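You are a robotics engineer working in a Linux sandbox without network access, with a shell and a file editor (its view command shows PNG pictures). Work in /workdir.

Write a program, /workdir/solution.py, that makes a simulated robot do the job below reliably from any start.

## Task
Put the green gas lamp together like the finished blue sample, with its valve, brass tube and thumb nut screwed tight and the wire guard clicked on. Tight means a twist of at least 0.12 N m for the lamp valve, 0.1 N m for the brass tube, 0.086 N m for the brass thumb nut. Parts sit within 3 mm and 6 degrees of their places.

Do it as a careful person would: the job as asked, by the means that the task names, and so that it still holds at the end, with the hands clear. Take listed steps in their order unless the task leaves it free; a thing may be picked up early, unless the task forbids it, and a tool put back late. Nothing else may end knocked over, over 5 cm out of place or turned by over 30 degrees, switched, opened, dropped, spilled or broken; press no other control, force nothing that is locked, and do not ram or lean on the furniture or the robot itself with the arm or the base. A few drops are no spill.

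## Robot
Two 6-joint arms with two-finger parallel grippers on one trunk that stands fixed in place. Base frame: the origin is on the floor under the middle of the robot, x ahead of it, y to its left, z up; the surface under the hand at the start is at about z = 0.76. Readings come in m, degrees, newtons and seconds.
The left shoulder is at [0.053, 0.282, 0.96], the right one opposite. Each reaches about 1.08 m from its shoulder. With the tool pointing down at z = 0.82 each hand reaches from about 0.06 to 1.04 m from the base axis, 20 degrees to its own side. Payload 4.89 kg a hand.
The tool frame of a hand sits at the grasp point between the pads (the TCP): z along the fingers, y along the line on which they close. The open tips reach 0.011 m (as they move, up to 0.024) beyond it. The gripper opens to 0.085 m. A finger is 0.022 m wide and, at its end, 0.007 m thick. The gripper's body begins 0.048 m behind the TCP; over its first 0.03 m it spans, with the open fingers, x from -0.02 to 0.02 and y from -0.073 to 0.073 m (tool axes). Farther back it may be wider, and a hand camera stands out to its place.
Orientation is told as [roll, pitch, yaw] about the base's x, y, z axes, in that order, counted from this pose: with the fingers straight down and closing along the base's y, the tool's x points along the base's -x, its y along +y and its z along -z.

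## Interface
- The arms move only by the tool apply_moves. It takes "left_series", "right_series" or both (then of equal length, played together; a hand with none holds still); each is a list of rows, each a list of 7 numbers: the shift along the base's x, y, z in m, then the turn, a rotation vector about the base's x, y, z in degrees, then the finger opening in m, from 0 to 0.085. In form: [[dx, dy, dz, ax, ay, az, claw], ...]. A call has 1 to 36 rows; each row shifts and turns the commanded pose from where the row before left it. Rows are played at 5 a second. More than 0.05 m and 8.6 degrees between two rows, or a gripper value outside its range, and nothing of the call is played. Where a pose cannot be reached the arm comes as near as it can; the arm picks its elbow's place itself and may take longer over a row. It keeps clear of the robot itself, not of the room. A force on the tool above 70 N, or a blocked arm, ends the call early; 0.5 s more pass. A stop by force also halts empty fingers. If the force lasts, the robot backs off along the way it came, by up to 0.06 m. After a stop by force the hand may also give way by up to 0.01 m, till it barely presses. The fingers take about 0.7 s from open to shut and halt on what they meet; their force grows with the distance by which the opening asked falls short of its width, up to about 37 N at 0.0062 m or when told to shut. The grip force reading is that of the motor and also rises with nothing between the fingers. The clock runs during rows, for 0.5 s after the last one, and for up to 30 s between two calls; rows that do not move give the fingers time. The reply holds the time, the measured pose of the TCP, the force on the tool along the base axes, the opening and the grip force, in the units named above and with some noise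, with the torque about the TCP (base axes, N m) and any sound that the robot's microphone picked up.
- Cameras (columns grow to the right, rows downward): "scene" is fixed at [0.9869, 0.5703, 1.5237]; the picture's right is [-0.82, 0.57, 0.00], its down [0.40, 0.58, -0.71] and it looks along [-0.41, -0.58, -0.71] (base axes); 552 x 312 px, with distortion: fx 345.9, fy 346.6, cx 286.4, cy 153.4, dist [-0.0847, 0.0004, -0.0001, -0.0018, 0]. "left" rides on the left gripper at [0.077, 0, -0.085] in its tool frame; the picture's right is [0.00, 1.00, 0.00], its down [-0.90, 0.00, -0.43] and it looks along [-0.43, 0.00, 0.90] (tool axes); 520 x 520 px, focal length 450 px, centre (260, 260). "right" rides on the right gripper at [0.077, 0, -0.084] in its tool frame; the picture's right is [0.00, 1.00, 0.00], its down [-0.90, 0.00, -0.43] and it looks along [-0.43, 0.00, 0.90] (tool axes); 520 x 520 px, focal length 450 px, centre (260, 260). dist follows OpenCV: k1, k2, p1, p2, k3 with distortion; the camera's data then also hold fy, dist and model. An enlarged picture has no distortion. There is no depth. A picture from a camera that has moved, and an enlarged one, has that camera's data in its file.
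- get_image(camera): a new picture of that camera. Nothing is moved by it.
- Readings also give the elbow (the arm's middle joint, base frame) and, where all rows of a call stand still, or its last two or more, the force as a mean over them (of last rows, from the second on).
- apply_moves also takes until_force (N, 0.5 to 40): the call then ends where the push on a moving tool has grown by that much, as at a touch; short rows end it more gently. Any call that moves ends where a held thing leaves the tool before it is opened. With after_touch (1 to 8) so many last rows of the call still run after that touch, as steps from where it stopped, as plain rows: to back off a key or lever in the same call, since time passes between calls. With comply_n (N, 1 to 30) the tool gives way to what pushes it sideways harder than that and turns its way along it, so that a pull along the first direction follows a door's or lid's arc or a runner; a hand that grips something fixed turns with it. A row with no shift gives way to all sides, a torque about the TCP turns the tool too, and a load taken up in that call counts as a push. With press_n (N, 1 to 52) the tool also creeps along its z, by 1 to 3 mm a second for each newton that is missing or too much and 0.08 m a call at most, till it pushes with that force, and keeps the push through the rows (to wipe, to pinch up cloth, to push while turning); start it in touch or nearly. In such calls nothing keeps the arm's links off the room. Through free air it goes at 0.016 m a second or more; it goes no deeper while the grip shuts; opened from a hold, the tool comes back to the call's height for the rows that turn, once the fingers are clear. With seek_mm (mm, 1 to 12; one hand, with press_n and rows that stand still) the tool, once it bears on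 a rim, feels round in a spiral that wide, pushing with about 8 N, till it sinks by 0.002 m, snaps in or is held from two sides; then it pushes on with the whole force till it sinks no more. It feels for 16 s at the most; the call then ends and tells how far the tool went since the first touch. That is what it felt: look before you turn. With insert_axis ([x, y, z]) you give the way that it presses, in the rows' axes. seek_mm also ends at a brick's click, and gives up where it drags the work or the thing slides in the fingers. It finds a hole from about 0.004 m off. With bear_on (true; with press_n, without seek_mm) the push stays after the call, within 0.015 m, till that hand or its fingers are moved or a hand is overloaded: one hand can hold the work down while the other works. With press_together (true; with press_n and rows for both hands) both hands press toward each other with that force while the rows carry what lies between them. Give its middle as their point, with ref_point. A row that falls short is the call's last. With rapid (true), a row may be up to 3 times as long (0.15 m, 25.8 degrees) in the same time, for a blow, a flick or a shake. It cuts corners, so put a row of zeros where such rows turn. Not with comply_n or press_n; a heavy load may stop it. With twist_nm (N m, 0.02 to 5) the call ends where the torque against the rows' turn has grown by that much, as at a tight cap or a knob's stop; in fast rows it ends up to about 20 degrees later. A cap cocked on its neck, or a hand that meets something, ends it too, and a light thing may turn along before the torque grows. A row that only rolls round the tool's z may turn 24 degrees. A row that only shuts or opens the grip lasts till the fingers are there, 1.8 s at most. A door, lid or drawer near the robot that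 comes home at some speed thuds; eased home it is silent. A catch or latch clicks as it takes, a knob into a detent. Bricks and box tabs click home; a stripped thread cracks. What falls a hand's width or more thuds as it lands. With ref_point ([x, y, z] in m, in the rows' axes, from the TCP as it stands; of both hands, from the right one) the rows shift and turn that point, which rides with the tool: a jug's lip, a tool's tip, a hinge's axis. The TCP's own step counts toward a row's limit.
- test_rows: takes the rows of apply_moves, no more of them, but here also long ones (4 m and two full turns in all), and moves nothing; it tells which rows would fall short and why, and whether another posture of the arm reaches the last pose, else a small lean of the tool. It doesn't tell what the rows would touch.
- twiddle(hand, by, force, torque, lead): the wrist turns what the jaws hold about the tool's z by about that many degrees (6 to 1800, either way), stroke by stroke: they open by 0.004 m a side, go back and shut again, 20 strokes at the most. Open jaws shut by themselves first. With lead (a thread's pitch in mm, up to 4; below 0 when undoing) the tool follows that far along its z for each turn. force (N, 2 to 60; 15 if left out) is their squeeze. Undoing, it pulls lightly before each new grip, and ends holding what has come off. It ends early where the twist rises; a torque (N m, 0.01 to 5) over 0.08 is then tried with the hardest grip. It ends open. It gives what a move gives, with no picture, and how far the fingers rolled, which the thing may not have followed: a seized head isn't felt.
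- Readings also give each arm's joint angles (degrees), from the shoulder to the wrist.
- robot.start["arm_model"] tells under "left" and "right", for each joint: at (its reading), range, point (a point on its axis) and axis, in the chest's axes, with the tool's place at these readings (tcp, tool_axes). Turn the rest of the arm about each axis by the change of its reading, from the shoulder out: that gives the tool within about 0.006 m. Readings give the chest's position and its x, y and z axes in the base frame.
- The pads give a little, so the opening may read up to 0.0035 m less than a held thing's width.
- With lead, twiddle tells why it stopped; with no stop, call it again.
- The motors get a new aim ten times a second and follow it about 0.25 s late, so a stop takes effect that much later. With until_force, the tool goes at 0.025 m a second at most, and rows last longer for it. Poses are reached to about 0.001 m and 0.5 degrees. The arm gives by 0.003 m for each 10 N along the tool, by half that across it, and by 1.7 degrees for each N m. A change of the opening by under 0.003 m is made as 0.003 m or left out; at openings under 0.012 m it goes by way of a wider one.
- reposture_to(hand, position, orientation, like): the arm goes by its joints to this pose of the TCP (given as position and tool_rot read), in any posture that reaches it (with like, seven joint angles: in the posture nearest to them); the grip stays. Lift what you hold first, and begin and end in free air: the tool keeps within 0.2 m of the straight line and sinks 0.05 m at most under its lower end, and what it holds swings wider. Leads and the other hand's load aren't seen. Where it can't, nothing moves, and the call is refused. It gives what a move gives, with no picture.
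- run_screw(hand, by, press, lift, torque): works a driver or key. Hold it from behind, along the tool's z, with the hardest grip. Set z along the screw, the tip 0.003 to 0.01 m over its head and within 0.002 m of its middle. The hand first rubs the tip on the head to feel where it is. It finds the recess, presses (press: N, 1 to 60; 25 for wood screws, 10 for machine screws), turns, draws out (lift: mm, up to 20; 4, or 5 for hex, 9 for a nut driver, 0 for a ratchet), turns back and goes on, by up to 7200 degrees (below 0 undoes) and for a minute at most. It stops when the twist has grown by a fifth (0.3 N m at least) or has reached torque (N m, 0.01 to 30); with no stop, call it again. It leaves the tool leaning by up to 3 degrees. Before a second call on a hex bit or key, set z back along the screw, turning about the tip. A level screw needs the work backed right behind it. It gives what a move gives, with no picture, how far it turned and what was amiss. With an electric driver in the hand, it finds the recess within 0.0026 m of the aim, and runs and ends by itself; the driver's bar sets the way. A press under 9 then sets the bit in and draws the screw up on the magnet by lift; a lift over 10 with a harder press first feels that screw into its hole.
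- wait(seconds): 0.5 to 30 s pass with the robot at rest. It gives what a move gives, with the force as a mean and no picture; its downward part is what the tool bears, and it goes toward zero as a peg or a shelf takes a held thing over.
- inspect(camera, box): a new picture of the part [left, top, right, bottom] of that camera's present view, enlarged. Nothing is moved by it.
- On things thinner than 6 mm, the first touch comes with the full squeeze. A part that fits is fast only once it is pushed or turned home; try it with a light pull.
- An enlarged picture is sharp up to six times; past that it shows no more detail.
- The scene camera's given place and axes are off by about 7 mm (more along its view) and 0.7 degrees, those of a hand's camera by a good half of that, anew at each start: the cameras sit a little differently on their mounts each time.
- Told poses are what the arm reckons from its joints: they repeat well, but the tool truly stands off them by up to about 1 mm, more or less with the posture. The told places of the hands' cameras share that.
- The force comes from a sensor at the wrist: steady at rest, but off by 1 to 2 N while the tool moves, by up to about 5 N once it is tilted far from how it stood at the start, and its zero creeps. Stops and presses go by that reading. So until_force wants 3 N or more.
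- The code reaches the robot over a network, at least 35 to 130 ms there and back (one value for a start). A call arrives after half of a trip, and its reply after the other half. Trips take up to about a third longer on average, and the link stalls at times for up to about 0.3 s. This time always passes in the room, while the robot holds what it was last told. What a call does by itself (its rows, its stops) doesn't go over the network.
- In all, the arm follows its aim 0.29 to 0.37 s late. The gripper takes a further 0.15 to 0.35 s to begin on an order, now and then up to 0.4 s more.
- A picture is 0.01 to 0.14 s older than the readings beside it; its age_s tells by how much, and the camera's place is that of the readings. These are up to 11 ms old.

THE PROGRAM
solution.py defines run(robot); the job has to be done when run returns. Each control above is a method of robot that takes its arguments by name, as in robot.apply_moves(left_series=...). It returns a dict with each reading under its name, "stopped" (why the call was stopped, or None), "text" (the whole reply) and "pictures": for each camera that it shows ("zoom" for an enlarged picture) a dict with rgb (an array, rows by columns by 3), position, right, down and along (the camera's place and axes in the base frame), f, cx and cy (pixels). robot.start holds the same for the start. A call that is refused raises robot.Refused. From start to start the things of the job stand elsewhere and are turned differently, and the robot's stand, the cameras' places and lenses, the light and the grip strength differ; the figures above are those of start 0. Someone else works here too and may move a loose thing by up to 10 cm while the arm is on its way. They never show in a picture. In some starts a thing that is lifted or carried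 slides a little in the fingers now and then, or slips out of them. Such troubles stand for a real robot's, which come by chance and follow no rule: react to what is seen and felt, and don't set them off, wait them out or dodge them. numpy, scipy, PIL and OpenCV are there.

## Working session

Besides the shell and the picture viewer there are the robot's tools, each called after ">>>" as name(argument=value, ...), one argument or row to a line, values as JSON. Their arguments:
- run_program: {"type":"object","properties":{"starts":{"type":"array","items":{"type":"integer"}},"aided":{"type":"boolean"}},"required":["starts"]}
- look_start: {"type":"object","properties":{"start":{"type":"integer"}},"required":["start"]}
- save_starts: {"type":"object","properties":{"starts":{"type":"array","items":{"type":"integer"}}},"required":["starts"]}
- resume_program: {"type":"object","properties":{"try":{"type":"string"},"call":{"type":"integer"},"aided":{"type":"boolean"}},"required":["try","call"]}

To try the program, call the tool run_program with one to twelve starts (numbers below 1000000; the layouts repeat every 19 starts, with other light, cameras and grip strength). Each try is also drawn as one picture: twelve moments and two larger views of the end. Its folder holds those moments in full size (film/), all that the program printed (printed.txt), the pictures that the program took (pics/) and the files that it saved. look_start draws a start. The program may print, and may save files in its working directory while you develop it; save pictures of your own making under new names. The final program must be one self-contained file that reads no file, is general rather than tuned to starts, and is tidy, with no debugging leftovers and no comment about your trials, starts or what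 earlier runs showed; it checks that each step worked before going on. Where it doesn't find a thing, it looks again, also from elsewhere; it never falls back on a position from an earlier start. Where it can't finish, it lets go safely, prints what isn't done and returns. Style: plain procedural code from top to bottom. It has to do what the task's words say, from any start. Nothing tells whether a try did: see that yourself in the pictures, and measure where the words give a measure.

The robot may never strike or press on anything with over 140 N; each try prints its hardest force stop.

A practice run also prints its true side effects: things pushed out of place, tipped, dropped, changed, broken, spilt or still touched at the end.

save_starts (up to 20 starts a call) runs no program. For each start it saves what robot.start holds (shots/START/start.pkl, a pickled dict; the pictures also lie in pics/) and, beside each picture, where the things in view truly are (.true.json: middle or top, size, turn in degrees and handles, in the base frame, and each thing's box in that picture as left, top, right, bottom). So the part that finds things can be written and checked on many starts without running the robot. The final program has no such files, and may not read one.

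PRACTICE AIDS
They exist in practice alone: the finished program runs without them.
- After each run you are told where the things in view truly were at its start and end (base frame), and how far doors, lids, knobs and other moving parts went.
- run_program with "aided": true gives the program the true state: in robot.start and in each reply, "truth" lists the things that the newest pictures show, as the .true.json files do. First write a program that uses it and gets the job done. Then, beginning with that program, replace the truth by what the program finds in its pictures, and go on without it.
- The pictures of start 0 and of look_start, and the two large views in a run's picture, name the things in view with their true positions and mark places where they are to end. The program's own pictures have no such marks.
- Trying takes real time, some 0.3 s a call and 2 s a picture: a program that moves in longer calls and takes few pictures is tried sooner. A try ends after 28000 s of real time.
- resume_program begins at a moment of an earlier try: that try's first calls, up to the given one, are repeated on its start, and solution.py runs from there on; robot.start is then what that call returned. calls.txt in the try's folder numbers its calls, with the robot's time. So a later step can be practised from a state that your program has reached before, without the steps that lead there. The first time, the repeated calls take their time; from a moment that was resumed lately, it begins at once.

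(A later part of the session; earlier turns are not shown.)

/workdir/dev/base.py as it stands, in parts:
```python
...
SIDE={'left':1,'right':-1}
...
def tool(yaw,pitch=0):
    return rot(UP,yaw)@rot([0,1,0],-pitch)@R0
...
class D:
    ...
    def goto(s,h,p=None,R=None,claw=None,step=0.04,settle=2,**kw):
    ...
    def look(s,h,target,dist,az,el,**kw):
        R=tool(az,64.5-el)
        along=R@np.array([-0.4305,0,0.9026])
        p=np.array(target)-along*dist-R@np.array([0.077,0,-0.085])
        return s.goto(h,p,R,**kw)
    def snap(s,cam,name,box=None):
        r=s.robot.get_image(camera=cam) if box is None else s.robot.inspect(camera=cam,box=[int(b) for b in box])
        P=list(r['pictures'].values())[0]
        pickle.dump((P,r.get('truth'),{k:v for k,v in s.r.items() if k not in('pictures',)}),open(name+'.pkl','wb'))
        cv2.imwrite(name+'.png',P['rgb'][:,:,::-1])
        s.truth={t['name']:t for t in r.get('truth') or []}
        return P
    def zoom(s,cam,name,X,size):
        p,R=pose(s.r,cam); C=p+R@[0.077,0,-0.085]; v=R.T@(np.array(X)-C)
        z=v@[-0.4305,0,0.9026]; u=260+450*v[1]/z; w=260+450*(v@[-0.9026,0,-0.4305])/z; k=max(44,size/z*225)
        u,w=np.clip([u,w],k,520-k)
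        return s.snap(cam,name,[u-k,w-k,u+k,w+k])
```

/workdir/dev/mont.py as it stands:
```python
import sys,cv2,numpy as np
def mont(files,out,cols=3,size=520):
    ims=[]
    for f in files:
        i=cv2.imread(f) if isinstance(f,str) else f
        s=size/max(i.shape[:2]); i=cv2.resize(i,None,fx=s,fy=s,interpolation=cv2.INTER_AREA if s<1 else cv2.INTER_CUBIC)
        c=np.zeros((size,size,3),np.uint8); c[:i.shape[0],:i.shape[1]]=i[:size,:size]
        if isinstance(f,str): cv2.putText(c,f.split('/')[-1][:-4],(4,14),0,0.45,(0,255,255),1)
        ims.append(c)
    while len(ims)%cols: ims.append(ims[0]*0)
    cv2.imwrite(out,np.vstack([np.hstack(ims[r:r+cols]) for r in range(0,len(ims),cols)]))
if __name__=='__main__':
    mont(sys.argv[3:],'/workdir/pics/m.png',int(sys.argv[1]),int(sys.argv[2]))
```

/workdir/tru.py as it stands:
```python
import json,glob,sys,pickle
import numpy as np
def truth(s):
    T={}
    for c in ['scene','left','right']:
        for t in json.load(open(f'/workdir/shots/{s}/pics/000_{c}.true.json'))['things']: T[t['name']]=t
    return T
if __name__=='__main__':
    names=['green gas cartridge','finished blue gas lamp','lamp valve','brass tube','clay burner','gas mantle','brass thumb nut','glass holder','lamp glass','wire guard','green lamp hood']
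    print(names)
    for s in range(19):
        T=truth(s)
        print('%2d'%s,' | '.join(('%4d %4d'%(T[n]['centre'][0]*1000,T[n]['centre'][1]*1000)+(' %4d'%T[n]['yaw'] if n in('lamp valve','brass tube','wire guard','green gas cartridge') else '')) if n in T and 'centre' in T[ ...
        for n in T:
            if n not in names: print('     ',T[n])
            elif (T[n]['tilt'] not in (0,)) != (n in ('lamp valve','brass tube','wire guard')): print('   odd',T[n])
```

>>> run_program(
  starts=[5],
  aided=true,
)

```text
start 5: the program crashed; ended at 65 s after 48 calls; force stops 0; side effects: none; picture: runs/005_start5/film.png
truly, at the start (base frame, m): green gas cartridge middle [0.755, -0.02, 0.811], turned -90.0 degrees; glass holder middle [0.647, 0.115, 0.767], turned -92.0 degrees; clay burner middle [0.628, -0.325, 0.77], turned 167.0 degrees; gas mantle middle [0.627, -0.092, 0.776], turned 33.0 degrees; lamp glass middle [0.719, 0.254, 0.799], turned 81.0 degrees; green lamp hood middle [0.75, 0.149, 0.771], turned 1.0 degrees; lamp valve middle [0.631, 0.023, 0.774], turned 64.0 degrees; brass tube middle [0.757, -0.164, 0.768], turned 51.0 degrees; wire guard middle [0.873, 0.192, 0.786], turned 67.0 degrees; brass thumb nut middle [0.718, -0.24, 0.766], turned -71.0 degrees; finished blue gas lamp middle [0.86, -0.29, 0.887], turned -90.0 degrees
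truly, at the end (base frame, m): green gas cartridge middle [0.755, -0.02, 0.811], turned -90.0 degrees; glass holder middle [0.647, 0.115, 0.767], turned -92.0 degrees; clay burner middle [0.628, -0.325, 0.77], turned 167.0 degrees; gas mantle middle [0.627, -0.092, 0.776], turned 33.0 degrees; lamp glass middle [0.719, 0.254, 0.799], turned 81.0 degrees; green lamp hood middle [0.75, 0.149, 0.771], turned 1.0 degrees; lamp valve middle [0.631, 0.023, 0.774], turned 64.0 degrees; brass tube middle [0.757, -0.164, 0.768], turned 51.0 degrees; wire guard middle [0.873, 0.192, 0.786], turned 67.0 degrees; brass thumb nut middle [0.718, -0.24, 0.766], turned -71.0 degrees; finished blue gas lamp middle [0.86, -0.29, 0.887], turned -90.0 degrees; pepper mill middle [1.02, -0.25, 0.85], turned 90.0 degrees; salt shaker middle [1.04, -0.17, 0.804], turned 90.0 degrees; marmalade jar middle [1.03, -0.05, 0.822], turned -90.0 degrees
.09, -0.01] w 0.0087 0.0 
  touch t 54.3 [0.6307, -0.1994, 0.7845] [0.1, -0.1, 0.2] F [0.2, 0.0, 0.4] T [0.0, 0.02, 0.02] w 0.0087 0.1 stopped in row 8 (right hand): the force on the tool changed by as much as was asked; the commanded pose now lies on the row's line, as far along as the tool got stopped in row 8 (right hand)=the force on the tool changed by as much as was asked; the commanded pose now lies on the row's line, as far along as the tool got
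     ["stopped in row 8 (right hand): the force on the tool changed by as much as was asked; the commanded pose now lies on the row's line, as far along as the tool got"]
  wait t 55.3 [0.6307, -0.1994, 0.7845] [0.1, -0.1, 0.2] F [-0.2, -0.1, 0.0] T [0.01, -0.02, 0.01] w 0.0087 0.2 
  up t 56.6 [0.6294, -0.2006, 0.7947] [0.1, -0.1, 0.2] F [0.4, 0.4, 0.0] T [-0.06, 0.07, -0.02] w 0.0087 0.0 
grip 0.000 t 58.0 [0.6294, -0.2006, 0.7947] [0.1, -0.1, 0.2] F [0.4, 0.2, -0.1] T [-0.03, 0.07, -0.02] w 0.0 34.7 
  touch t 60.2 [0.6297, -0.2005, 0.7841] [0.1, -0.1, 0.2] F [-0.7, -0.1, 1.3] T [0.04, -0.06, -0.01] w 0.0 34.1 stopped in row 8 (right hand): the force on the tool changed by as much as was asked; the commanded pose now lies on the row's line, as far along as the tool got stopped in row 8 (right hand)=the force on the tool changed by as much as was asked; the commanded pose now lies on the row's line, as far along as the tool got
     ["stopped in row 8 (right hand): the force on the tool changed by as much as was asked; the commanded pose now lies on the row's line, as far along as the tool got"]
  wait t 61.3 [0.6297, -0.2005, 0.7841] [0.1, -0.1, 0.2] F [-0.3, -0.3, 0.4] T [0.05, -0.02, 0.0] w 0.0 34.6 
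  up t 62.6 [0.6296, -0.1996, 0.795] [0.1, -0.1, 0.2] F [0.2, 0.1, 0.2] T [-0.01, 0.04, -0.01] w 0.0 34.9 
real 48.371275186538696
Traceback (most recent call last):
  File "solution.py", line 105, in run
    d.look(h,[0.755,-0.03,0.86],0.2,0,90); d.snap(h,'c0'); print(d.truth.get('green gas cartridge'))
    ~~~~~~^^^^^^^^^^^^^^^^^^^^^^^^^^^^^^^
  File "solution.py", line 75, in look
    return s.goto(h,p,R,**kw)
           ~~~~~~^^^^^^^^^^^^
  File "solution.py", line 54, in goto
    assert qb is not None and abs(qb[5])<174,qb
           ^^^^^^^^^^^^^^^^^^^^^^^^^^^^^^^^^
AssertionError: None
```

```bash
cd /workdir; cat runs/005_start5/printed.txt | cut -c1-220; python3 dev/mont.py 3 520 runs/005_start5/{c0,c1,c2,f_85,f_32,f_00}.png
```

```text
settle0 t 1.9 [0.6301, -0.2, 0.8495] [0.0, 0.1, 0.0] F [0.0, -0.4, 0.2] T [0.05, -0.01, 0.0] w 0.0851 0.1 
 t 2.9 [0.63, -0.2, 0.8496] [0.0, 0.0, 0.0] F [0.1, -0.3, 0.2] T [0.03, 0.0, 0.0] w 0.0851 0.1 
 t 3.8 [0.63, -0.2, 0.8496] [0.0, 0.0, 0.0] F [-0.2, -0.4, 0.2] T [0.04, -0.03, 0.01] w 0.0851 0.1 
 t 4.8 [0.63, -0.2, 0.8496] [0.0, 0.0, 0.0] F [-0.1, -0.4, 0.1] T [0.05, -0.02, 0.0] w 0.0851 0.0 
settle2 t 6.7 [0.6301, -0.2, 0.8099] [0.0, 0.1, 29.9] F [0.0, 0.3, 0.1] T [-0.05, 0.01, 0.02] w 0.0851 0.1 
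 t 8.0 [0.6302, -0.2, 0.81] [0.0, 0.1, 29.9] F [0.1, 0.4, 0.0] T [-0.06, 0.01, 0.02] w 0.0851 0.1 
grip 0.085 t 11.1 [0.6301, -0.2, 0.8004] [0.0, 0.1, 0.2] F [0.2, 0.0, 0.4] T [-0.01, 0.03, 0.01] w 0.0851 0.1 
  touch t 15.3 [0.6304, -0.1999, 0.7709] [0.0, 0.1, 0.2] F [0.0, -0.6, 1.1] T [0.08, 0.0, 0.01] w 0.0851 0.2 stopped in row 18 (right hand): the force on the tool changed by as much as was asked; the commanded pose now l
     ["stopped in row 18 (right hand): the force on the tool changed by as much as was asked; the commanded pose now lies on the row's line, as far along as the tool got"]
  wait t 16.3 [0.6304, -0.1999, 0.7709] [0.0, 0.1, 0.2] F [-0.1, -0.7, 0.7] T [0.1, -0.01, 0.01] w 0.0851 0.0 
  up t 17.7 [0.6298, -0.2002, 0.7951] [0.1, -0.1, 0.2] F [0.7, 0.0, 0.2] T [0.0, 0.1, -0.01] w 0.0851 0.0 
grip 0.070 t 19.2 [0.6298, -0.2002, 0.7951] [0.1, -0.1, 0.2] F [0.8, 0.1, 0.2] T [0.0, 0.11, -0.01] w 0.0703 0.1 
  touch t 22.3 [0.6299, -0.2, 0.7763] [0.0, -0.1, 0.2] F [0.3, -0.2, 1.5] T [0.08, 0.03, 0.0] w 0.0703 0.0 stopped in row 12 (right hand): the force on the tool changed by as much as was asked; the commanded pose now lie
     ["stopped in row 12 (right hand): the force on the tool changed by as much as was asked; the commanded pose now lies on the row's line, as far along as the tool got"]
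  wait t 23.3 [0.6299, -0.2, 0.7763] [0.0, -0.1, 0.2] F [0.0, -0.6, 0.8] T [0.1, 0.0, 0.0] w 0.0703 0.0 
  up t 24.6 [0.6296, -0.2002, 0.7947] [0.1, -0.1, 0.2] F [0.2, -0.6, 0.0] T [0.08, 0.02, 0.0] w 0.0703 0.1 
grip 0.060 t 26.0 [0.6296, -0.2002, 0.7948] [0.1, -0.1, 0.2] F [0.1, -0.5, 0.0] T [0.08, 0.01, -0.01] w 0.0604 0.1 
  touch t 28.8 [0.6298, -0.2001, 0.7791] [0.0, -0.1, 0.2] F [0.3, 0.0, 1.1] T [0.03, 0.03, 0.02] w 0.0604 0.1 stopped in row 11 (right hand): the force on the tool changed by as much as was asked; the commanded pose now 
     ["stopped in row 11 (right hand): the force on the tool changed by as much as was asked; the commanded pose now lies on the row's line, as far along as the tool got"]
  wait t 29.8 [0.6298, -0.2001, 0.7791] [0.1, -0.1, 0.2] F [-0.2, -0.3, 0.6] T [0.03, -0.01, 0.01] w 0.0604 0.1 
  up t 31.1 [0.6299, -0.2, 0.795] [0.1, -0.1, 0.2] F [0.2, -0.5, 0.0] T [0.07, 0.03, -0.03] w 0.0604 0.0 
grip 0.050 t 32.7 [0.6299, -0.2, 0.795] [0.1, -0.1, 0.2] F [-0.1, -0.5, -0.4] T [0.07, -0.01, -0.03] w 0.0505 0.1 
  touch t 35.2 [0.6302, -0.2002, 0.7807] [0.0, -0.1, 0.2] F [0.0, 0.0, 0.9] T [0.02, 0.01, 0.0] w 0.0505 0.1 stopped in row 10 (right hand): the force on the tool changed by as much as was asked; the commanded pose now l
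     ["stopped in row 10 (right hand): the force on the tool changed by as much as was asked; the commanded pose now lies on the row's line, as far along as the tool got"]
  wait t 36.3 [0.6302, -0.2003, 0.7808] [0.1, -0.1, 0.2] F [0.0, 0.0, 0.1] T [0.0, 0.02, 0.01] w 0.0505 0.1 
  up t 37.6 [0.6299, -0.1997, 0.7951] [0.1, -0.1, 0.2] F [0.7, 0.0, -0.4] T [-0.01, 0.11, -0.01] w 0.0505 0.1 
grip 0.032 t 39.6 [0.6299, -0.1997, 0.7951] [0.1, -0.1, 0.2] F [0.6, -0.1, -0.4] T [0.0, 0.09, -0.02] w 0.0323 0.1 
  touch t 41.9 [0.6302, -0.1994, 0.7835] [0.0, -0.1, 0.2] F [0.3, 0.0, 1.1] T [0.01, 0.06, 0.02] w 0.0323 0.0 stopped in row 9 (right hand): the force on the tool changed by as much as was asked; the commanded pose now l
     ["stopped in row 9 (right hand): the force on the tool changed by as much as was asked; the commanded pose now lies on the row's line, as far along as the tool got"]
  wait t 43.0 [0.6302, -0.1994, 0.7835] [0.1, -0.1, 0.2] F [0.5, -0.1, 0.6] T [0.01, 0.08, 0.02] w 0.0323 0.1 
  up t 44.3 [0.629, -0.2007, 0.7948] [0.1, -0.1, 0.2] F [0.3, -0.4, 0.1] T [0.05, 0.05, -0.02] w 0.0323 0.1 
grip 0.020 t 45.9 [0.629, -0.2007, 0.7948] [0.1, -0.1, 0.2] F [0.5, -0.5, 0.0] T [0.07, 0.07, -0.02] w 0.0205 0.1 
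  touch t 48.1 [0.6293, -0.2004, 0.7843] [0.1, -0.1, 0.2] F [0.2, 0.2, 0.5] T [-0.04, 0.04, 0.0] w 0.0205 0.0 stopped in row 8 (right hand): the force on the tool changed by as much as was asked; the commanded pose now l
     ["stopped in row 8 (right hand): the force on the tool changed by as much as was asked; the commanded pose now lies on the row's line, as far along as the tool got"]
  wait t 49.1 [0.6293, -0.2004, 0.7843] [0.1, -0.1, 0.2] F [0.2, -0.1, 0.3] T [0.0, 0.06, 0.0] w 0.0205 0.1 
  up t 50.5 [0.6301, -0.1997, 0.7946] [0.1, -0.1, 0.2] F [0.3, 0.0, -0.6] T [0.0, 0.05, -0.01] w 0.0205 0.2 
grip 0.008 t 52.0 [0.6301, -0.1998, 0.7946] [0.1, -0.1, 0.2] F [0.5, 0.0, -0.8] T [-0.01, 0.09, -0.01] w 0.0087 0.0 
  touch t 54.3 [0.6307, -0.1994, 0.7845] [0.1, -0.1, 0.2] F [0.2, 0.0, 0.4] T [0.0, 0.02, 0.02] w 0.0087 0.1 stopped in row 8 (right hand): the force on the tool changed by as much as was asked; the commanded pose now li
     ["stopped in row 8 (right hand): the force on the tool changed by as much as was asked; the commanded pose now lies on the row's line, as far along as the tool got"]
  wait t 55.3 [0.6307, -0.1994, 0.7845] [0.1, -0.1, 0.2] F [-0.2, -0.1, 0.0] T [0.01, -0.02, 0.01] w 0.0087 0.2 
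  up t 56.6 [0.6294, -0.2006, 0.7947] [0.1, -0.1, 0.2] F [0.4, 0.4, 0.0] T [-0.06, 0.07, -0.02] w 0.0087 0.0 
grip 0.000 t 58.0 [0.6294, -0.2006, 0.7947] [0.1, -0.1, 0.2] F [0.4, 0.2, -0.1] T [-0.03, 0.07, -0.02] w 0.0 34.7 
  touch t 60.2 [0.6297, -0.2005, 0.7841] [0.1, -0.1, 0.2] F [-0.7, -0.1, 1.3] T [0.04, -0.06, -0.01] w 0.0 34.1 stopped in row 8 (right hand): the force on the tool changed by as much as was asked; the commanded pose now
     ["stopped in row 8 (right hand): the force on the tool changed by as much as was asked; the commanded pose now lies on the row's line, as far along as the tool got"]
  wait t 61.3 [0.6297, -0.2005, 0.7841] [0.1, -0.1, 0.2] F [-0.3, -0.3, 0.4] T [0.05, -0.02, 0.0] w 0.0 34.6 
  up t 62.6 [0.6296, -0.1996, 0.795] [0.1, -0.1, 0.2] F [0.2, 0.1, 0.2] T [-0.01, 0.04, -0.01] w 0.0 34.9 
real 48.371275186538696
Traceback (most recent call last):
  File "solution.py", line 105, in run
    d.look(h,[0.755,-0.03,0.86],0.2,0,90); d.snap(h,'c0'); print(d.truth.get('green gas cartridge'))
    ~~~~~~^^^^^^^^^^^^^^^^^^^^^^^^^^^^^^^
  File "solution.py", line 75, in look
    return s.goto(h,p,R,**kw)
           ~~~~~~^^^^^^^^^^^^
  File "solution.py", line 54, in goto
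    assert qb is not None and abs(qb[5])<174,qb
           ^^^^^^^^^^^^^^^^^^^^^^^^^^^^^^^^^
AssertionError: None[ WARN:0@0.007] global loadsave.cpp:275 findDecoder imread_('runs/005_start5/c0.png'): can't open/read file: check file path/integrity
Traceback (most recent call last):
  File "/workdir/dev/mont.py", line 13, in <module>
    mont(sys.argv[3:],'/workdir/pics/m.png',int(sys.argv[1]),int(sys.argv[2]))
    ~~~~^^^^^^^^^^^^^^^^^^^^^^^^^^^^^^^^^^^^^^^^^^^^^^^^^^^^^^^^^^^^^^^^^^^^^^
  File "/workdir/dev/mont.py", line 6, in mont
    s=size/max(i.shape[:2]); i=cv2.resize(i,None,fx=s,fy=s,interpolation=cv2.INTER_AREA if s<1 else cv2.INTER_CUBIC)
               ^^^^^^^
AttributeError: 'NoneType' object has no attribute 'shape'
```

View /workdir/pics/m.png

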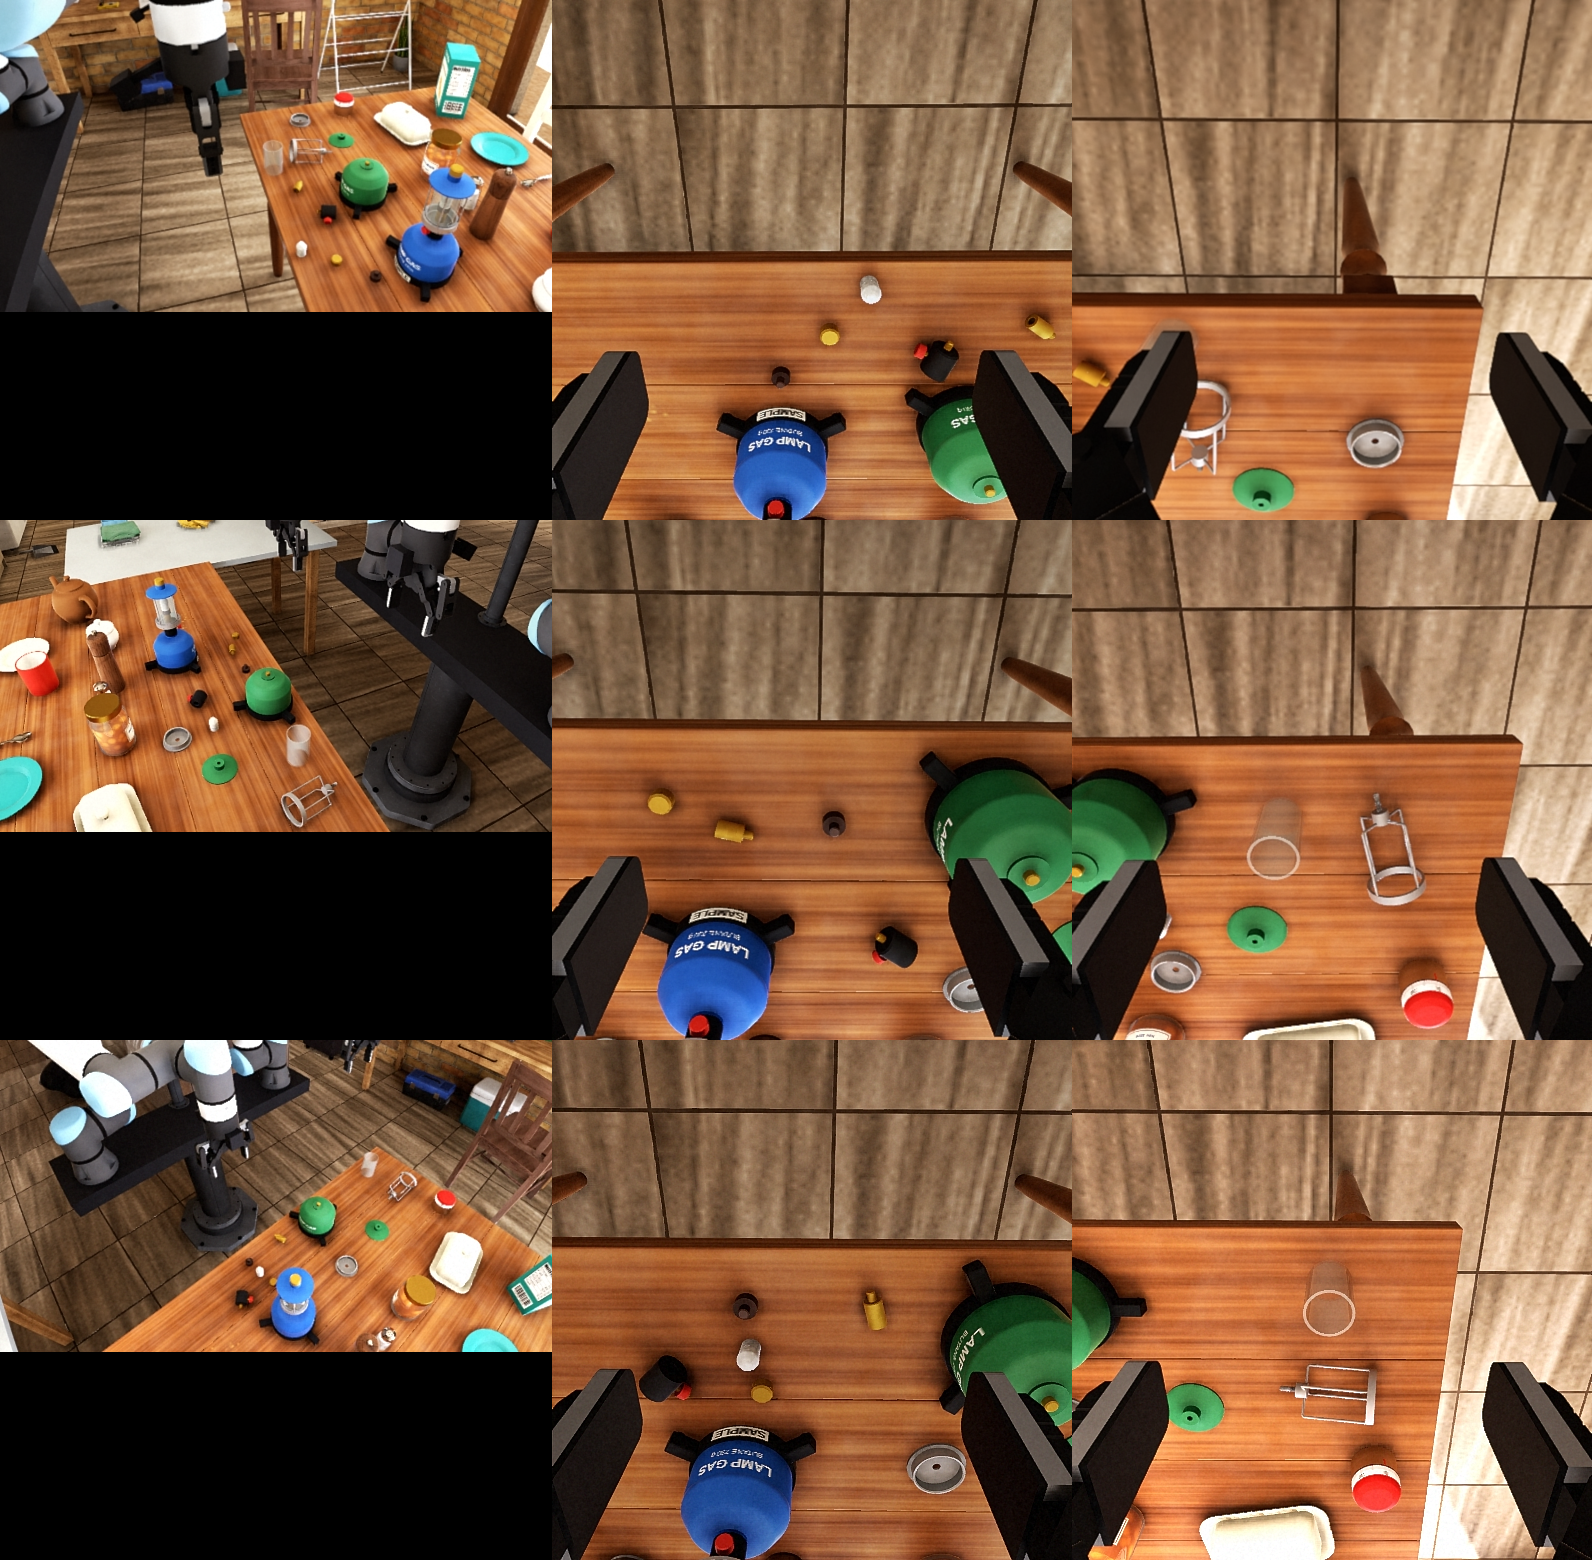

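```bash
cd /workdir
cat runs/004_start5/pics/00*zoom.json | head -c 400; echo
cat dev/base.py > solution.py; cat >> solution.py <<'E'
def run(robot):
    d=D(robot)
    T={t['name']:np.array(t['centre']) for t in robot.start['truth']}
    for h,n,size in(('right','brass thumb nut',0.05),('left','glass holder',0.09)):
        c=T[n]
        for i,(dx,dy,dz,yaw) in enumerate([(0,0,0.2,0),(0,0,0.06,0),(0,0,0.06,80),(0,0,0.06,-80),(0,0,0.2,-80),(0,0,0.2,80),(0.0,0.06,0.13,0),(0.0,-0.06,0.13,0),(-0.04,0,0.1,0),(0.06,0,0.1,0)]):
            d.goto(h,c+[dx,dy,dz],tool(yaw),claw=0.085); d.zoom(h,'k_%s%d'%(h,i),c,size)
        d.goto(h,[0.5,SIDE[h]*0.3,1.05],tool(0))
    d.goto('right',[0.70,-0.03,0.95],tool(0)); d.snap('right','c0'); d.zoom('right','c1',[0.738,-0.02,0.858],0.05)
    d.look('right',[0.74,-0.02,0.81],0.3,30,20); d.snap('right','c2'); d.zoom('right','c3',[0.738,-0.02,0.81],0.19)
    d.goto('right',[0.5,-0.2,1.05],tool(0))
    d.goto('left',[0.55,0.2,1.0],tool(0),claw=0.04)
    d.look('right',[0.53,0.2,1.10],0.42,80,0); d.snap('right','g0')
    d.goto('left',[0.55,0.2,1.0],tool(90),claw=0.04); d.snap('right','g1')
    d.goto('left',[0.55,0.2,1.0],tool(90),claw=0.085); d.snap('right','g2')
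E
```

```text
{"position": [0.6281, -0.3237, 0.9699], "right": [-0.0011, 1.0, -0.0019], "down": [1.0, 0.0011, -0.0027], "along": [-0.0027, -0.0019, -1.0], "f": 2596.9, "cx": 260.0, "cy": 260.0, "age_s": 0.102}{"position": [0.4552, -0.3243, 0.8704], "right": [-0.0009, 1.0, 0.0066], "down": [0.5001, -0.0053, 0.866], "along": [0.866, 0.0041, -0.5001], "f": 2596.9, "cx": 260.0, "cy": 260.0, "age_s": 0.104}{"positio
```

>>> run_program(
  starts=[5],
  aided=true,
)

```text
start 5: the program ran to its end; ended at 82 s after 56 calls; force stops 0; side effects: none; picture: runs/006_start5/film.png
truly, at the start (base frame, m): green gas cartridge middle [0.755, -0.02, 0.811], turned -90.0 degrees; glass holder middle [0.647, 0.115, 0.767], turned -92.0 degrees; clay burner middle [0.628, -0.325, 0.77], turned 167.0 degrees; gas mantle middle [0.627, -0.092, 0.776], turned 33.0 degrees; lamp glass middle [0.719, 0.254, 0.799], turned 81.0 degrees; green lamp hood middle [0.75, 0.149, 0.771], turned 1.0 degrees; lamp valve middle [0.631, 0.023, 0.774], turned 64.0 degrees; brass tube middle [0.757, -0.164, 0.768], turned 51.0 degrees; wire guard middle [0.873, 0.192, 0.786], turned 67.0 degrees; brass thumb nut middle [0.718, -0.24, 0.766], turned -71.0 degrees; finished blue gas lamp middle [0.86, -0.29, 0.887], turned -90.0 degrees
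truly, at the end (base frame, m): green gas cartridge middle [0.755, -0.02, 0.811], turned -90.0 degrees; glass holder middle [0.647, 0.115, 0.767], turned -92.0 degrees; clay burner middle [0.628, -0.325, 0.77], turned 167.0 degrees; gas mantle middle [0.627, -0.092, 0.776], turned 33.0 degrees; lamp glass middle [0.719, 0.254, 0.799], turned 81.0 degrees; green lamp hood middle [0.75, 0.149, 0.771], turned 1.0 degrees; lamp valve middle [0.631, 0.023, 0.774], turned 64.0 degrees; brass tube middle [0.757, -0.164, 0.768], turned 51.0 degrees; wire guard middle [0.873, 0.192, 0.786], turned 67.0 degrees; brass thumb nut middle [0.718, -0.24, 0.766], turned -71.0 degrees; dial middle [0.92, 0.32, 0.808], turned to 0.0 degrees (shut 0.0, open 355.0); kitchen timer middle [0.92, 0.32, 0.777], turned -110.0 degrees
truly, parts that move: dial turns from 0 (shut) to 355 (open) degrees: 0 at the start, 0 to 0 on the way, 0 at the end
```

```bash
cd /workdir; python3 dev/mont.py 3 520 runs/006_start5/{g0,g1,g2,c3}.png runs/005_start5/{f_32,f_00}.png
```

```text
(no output)
```

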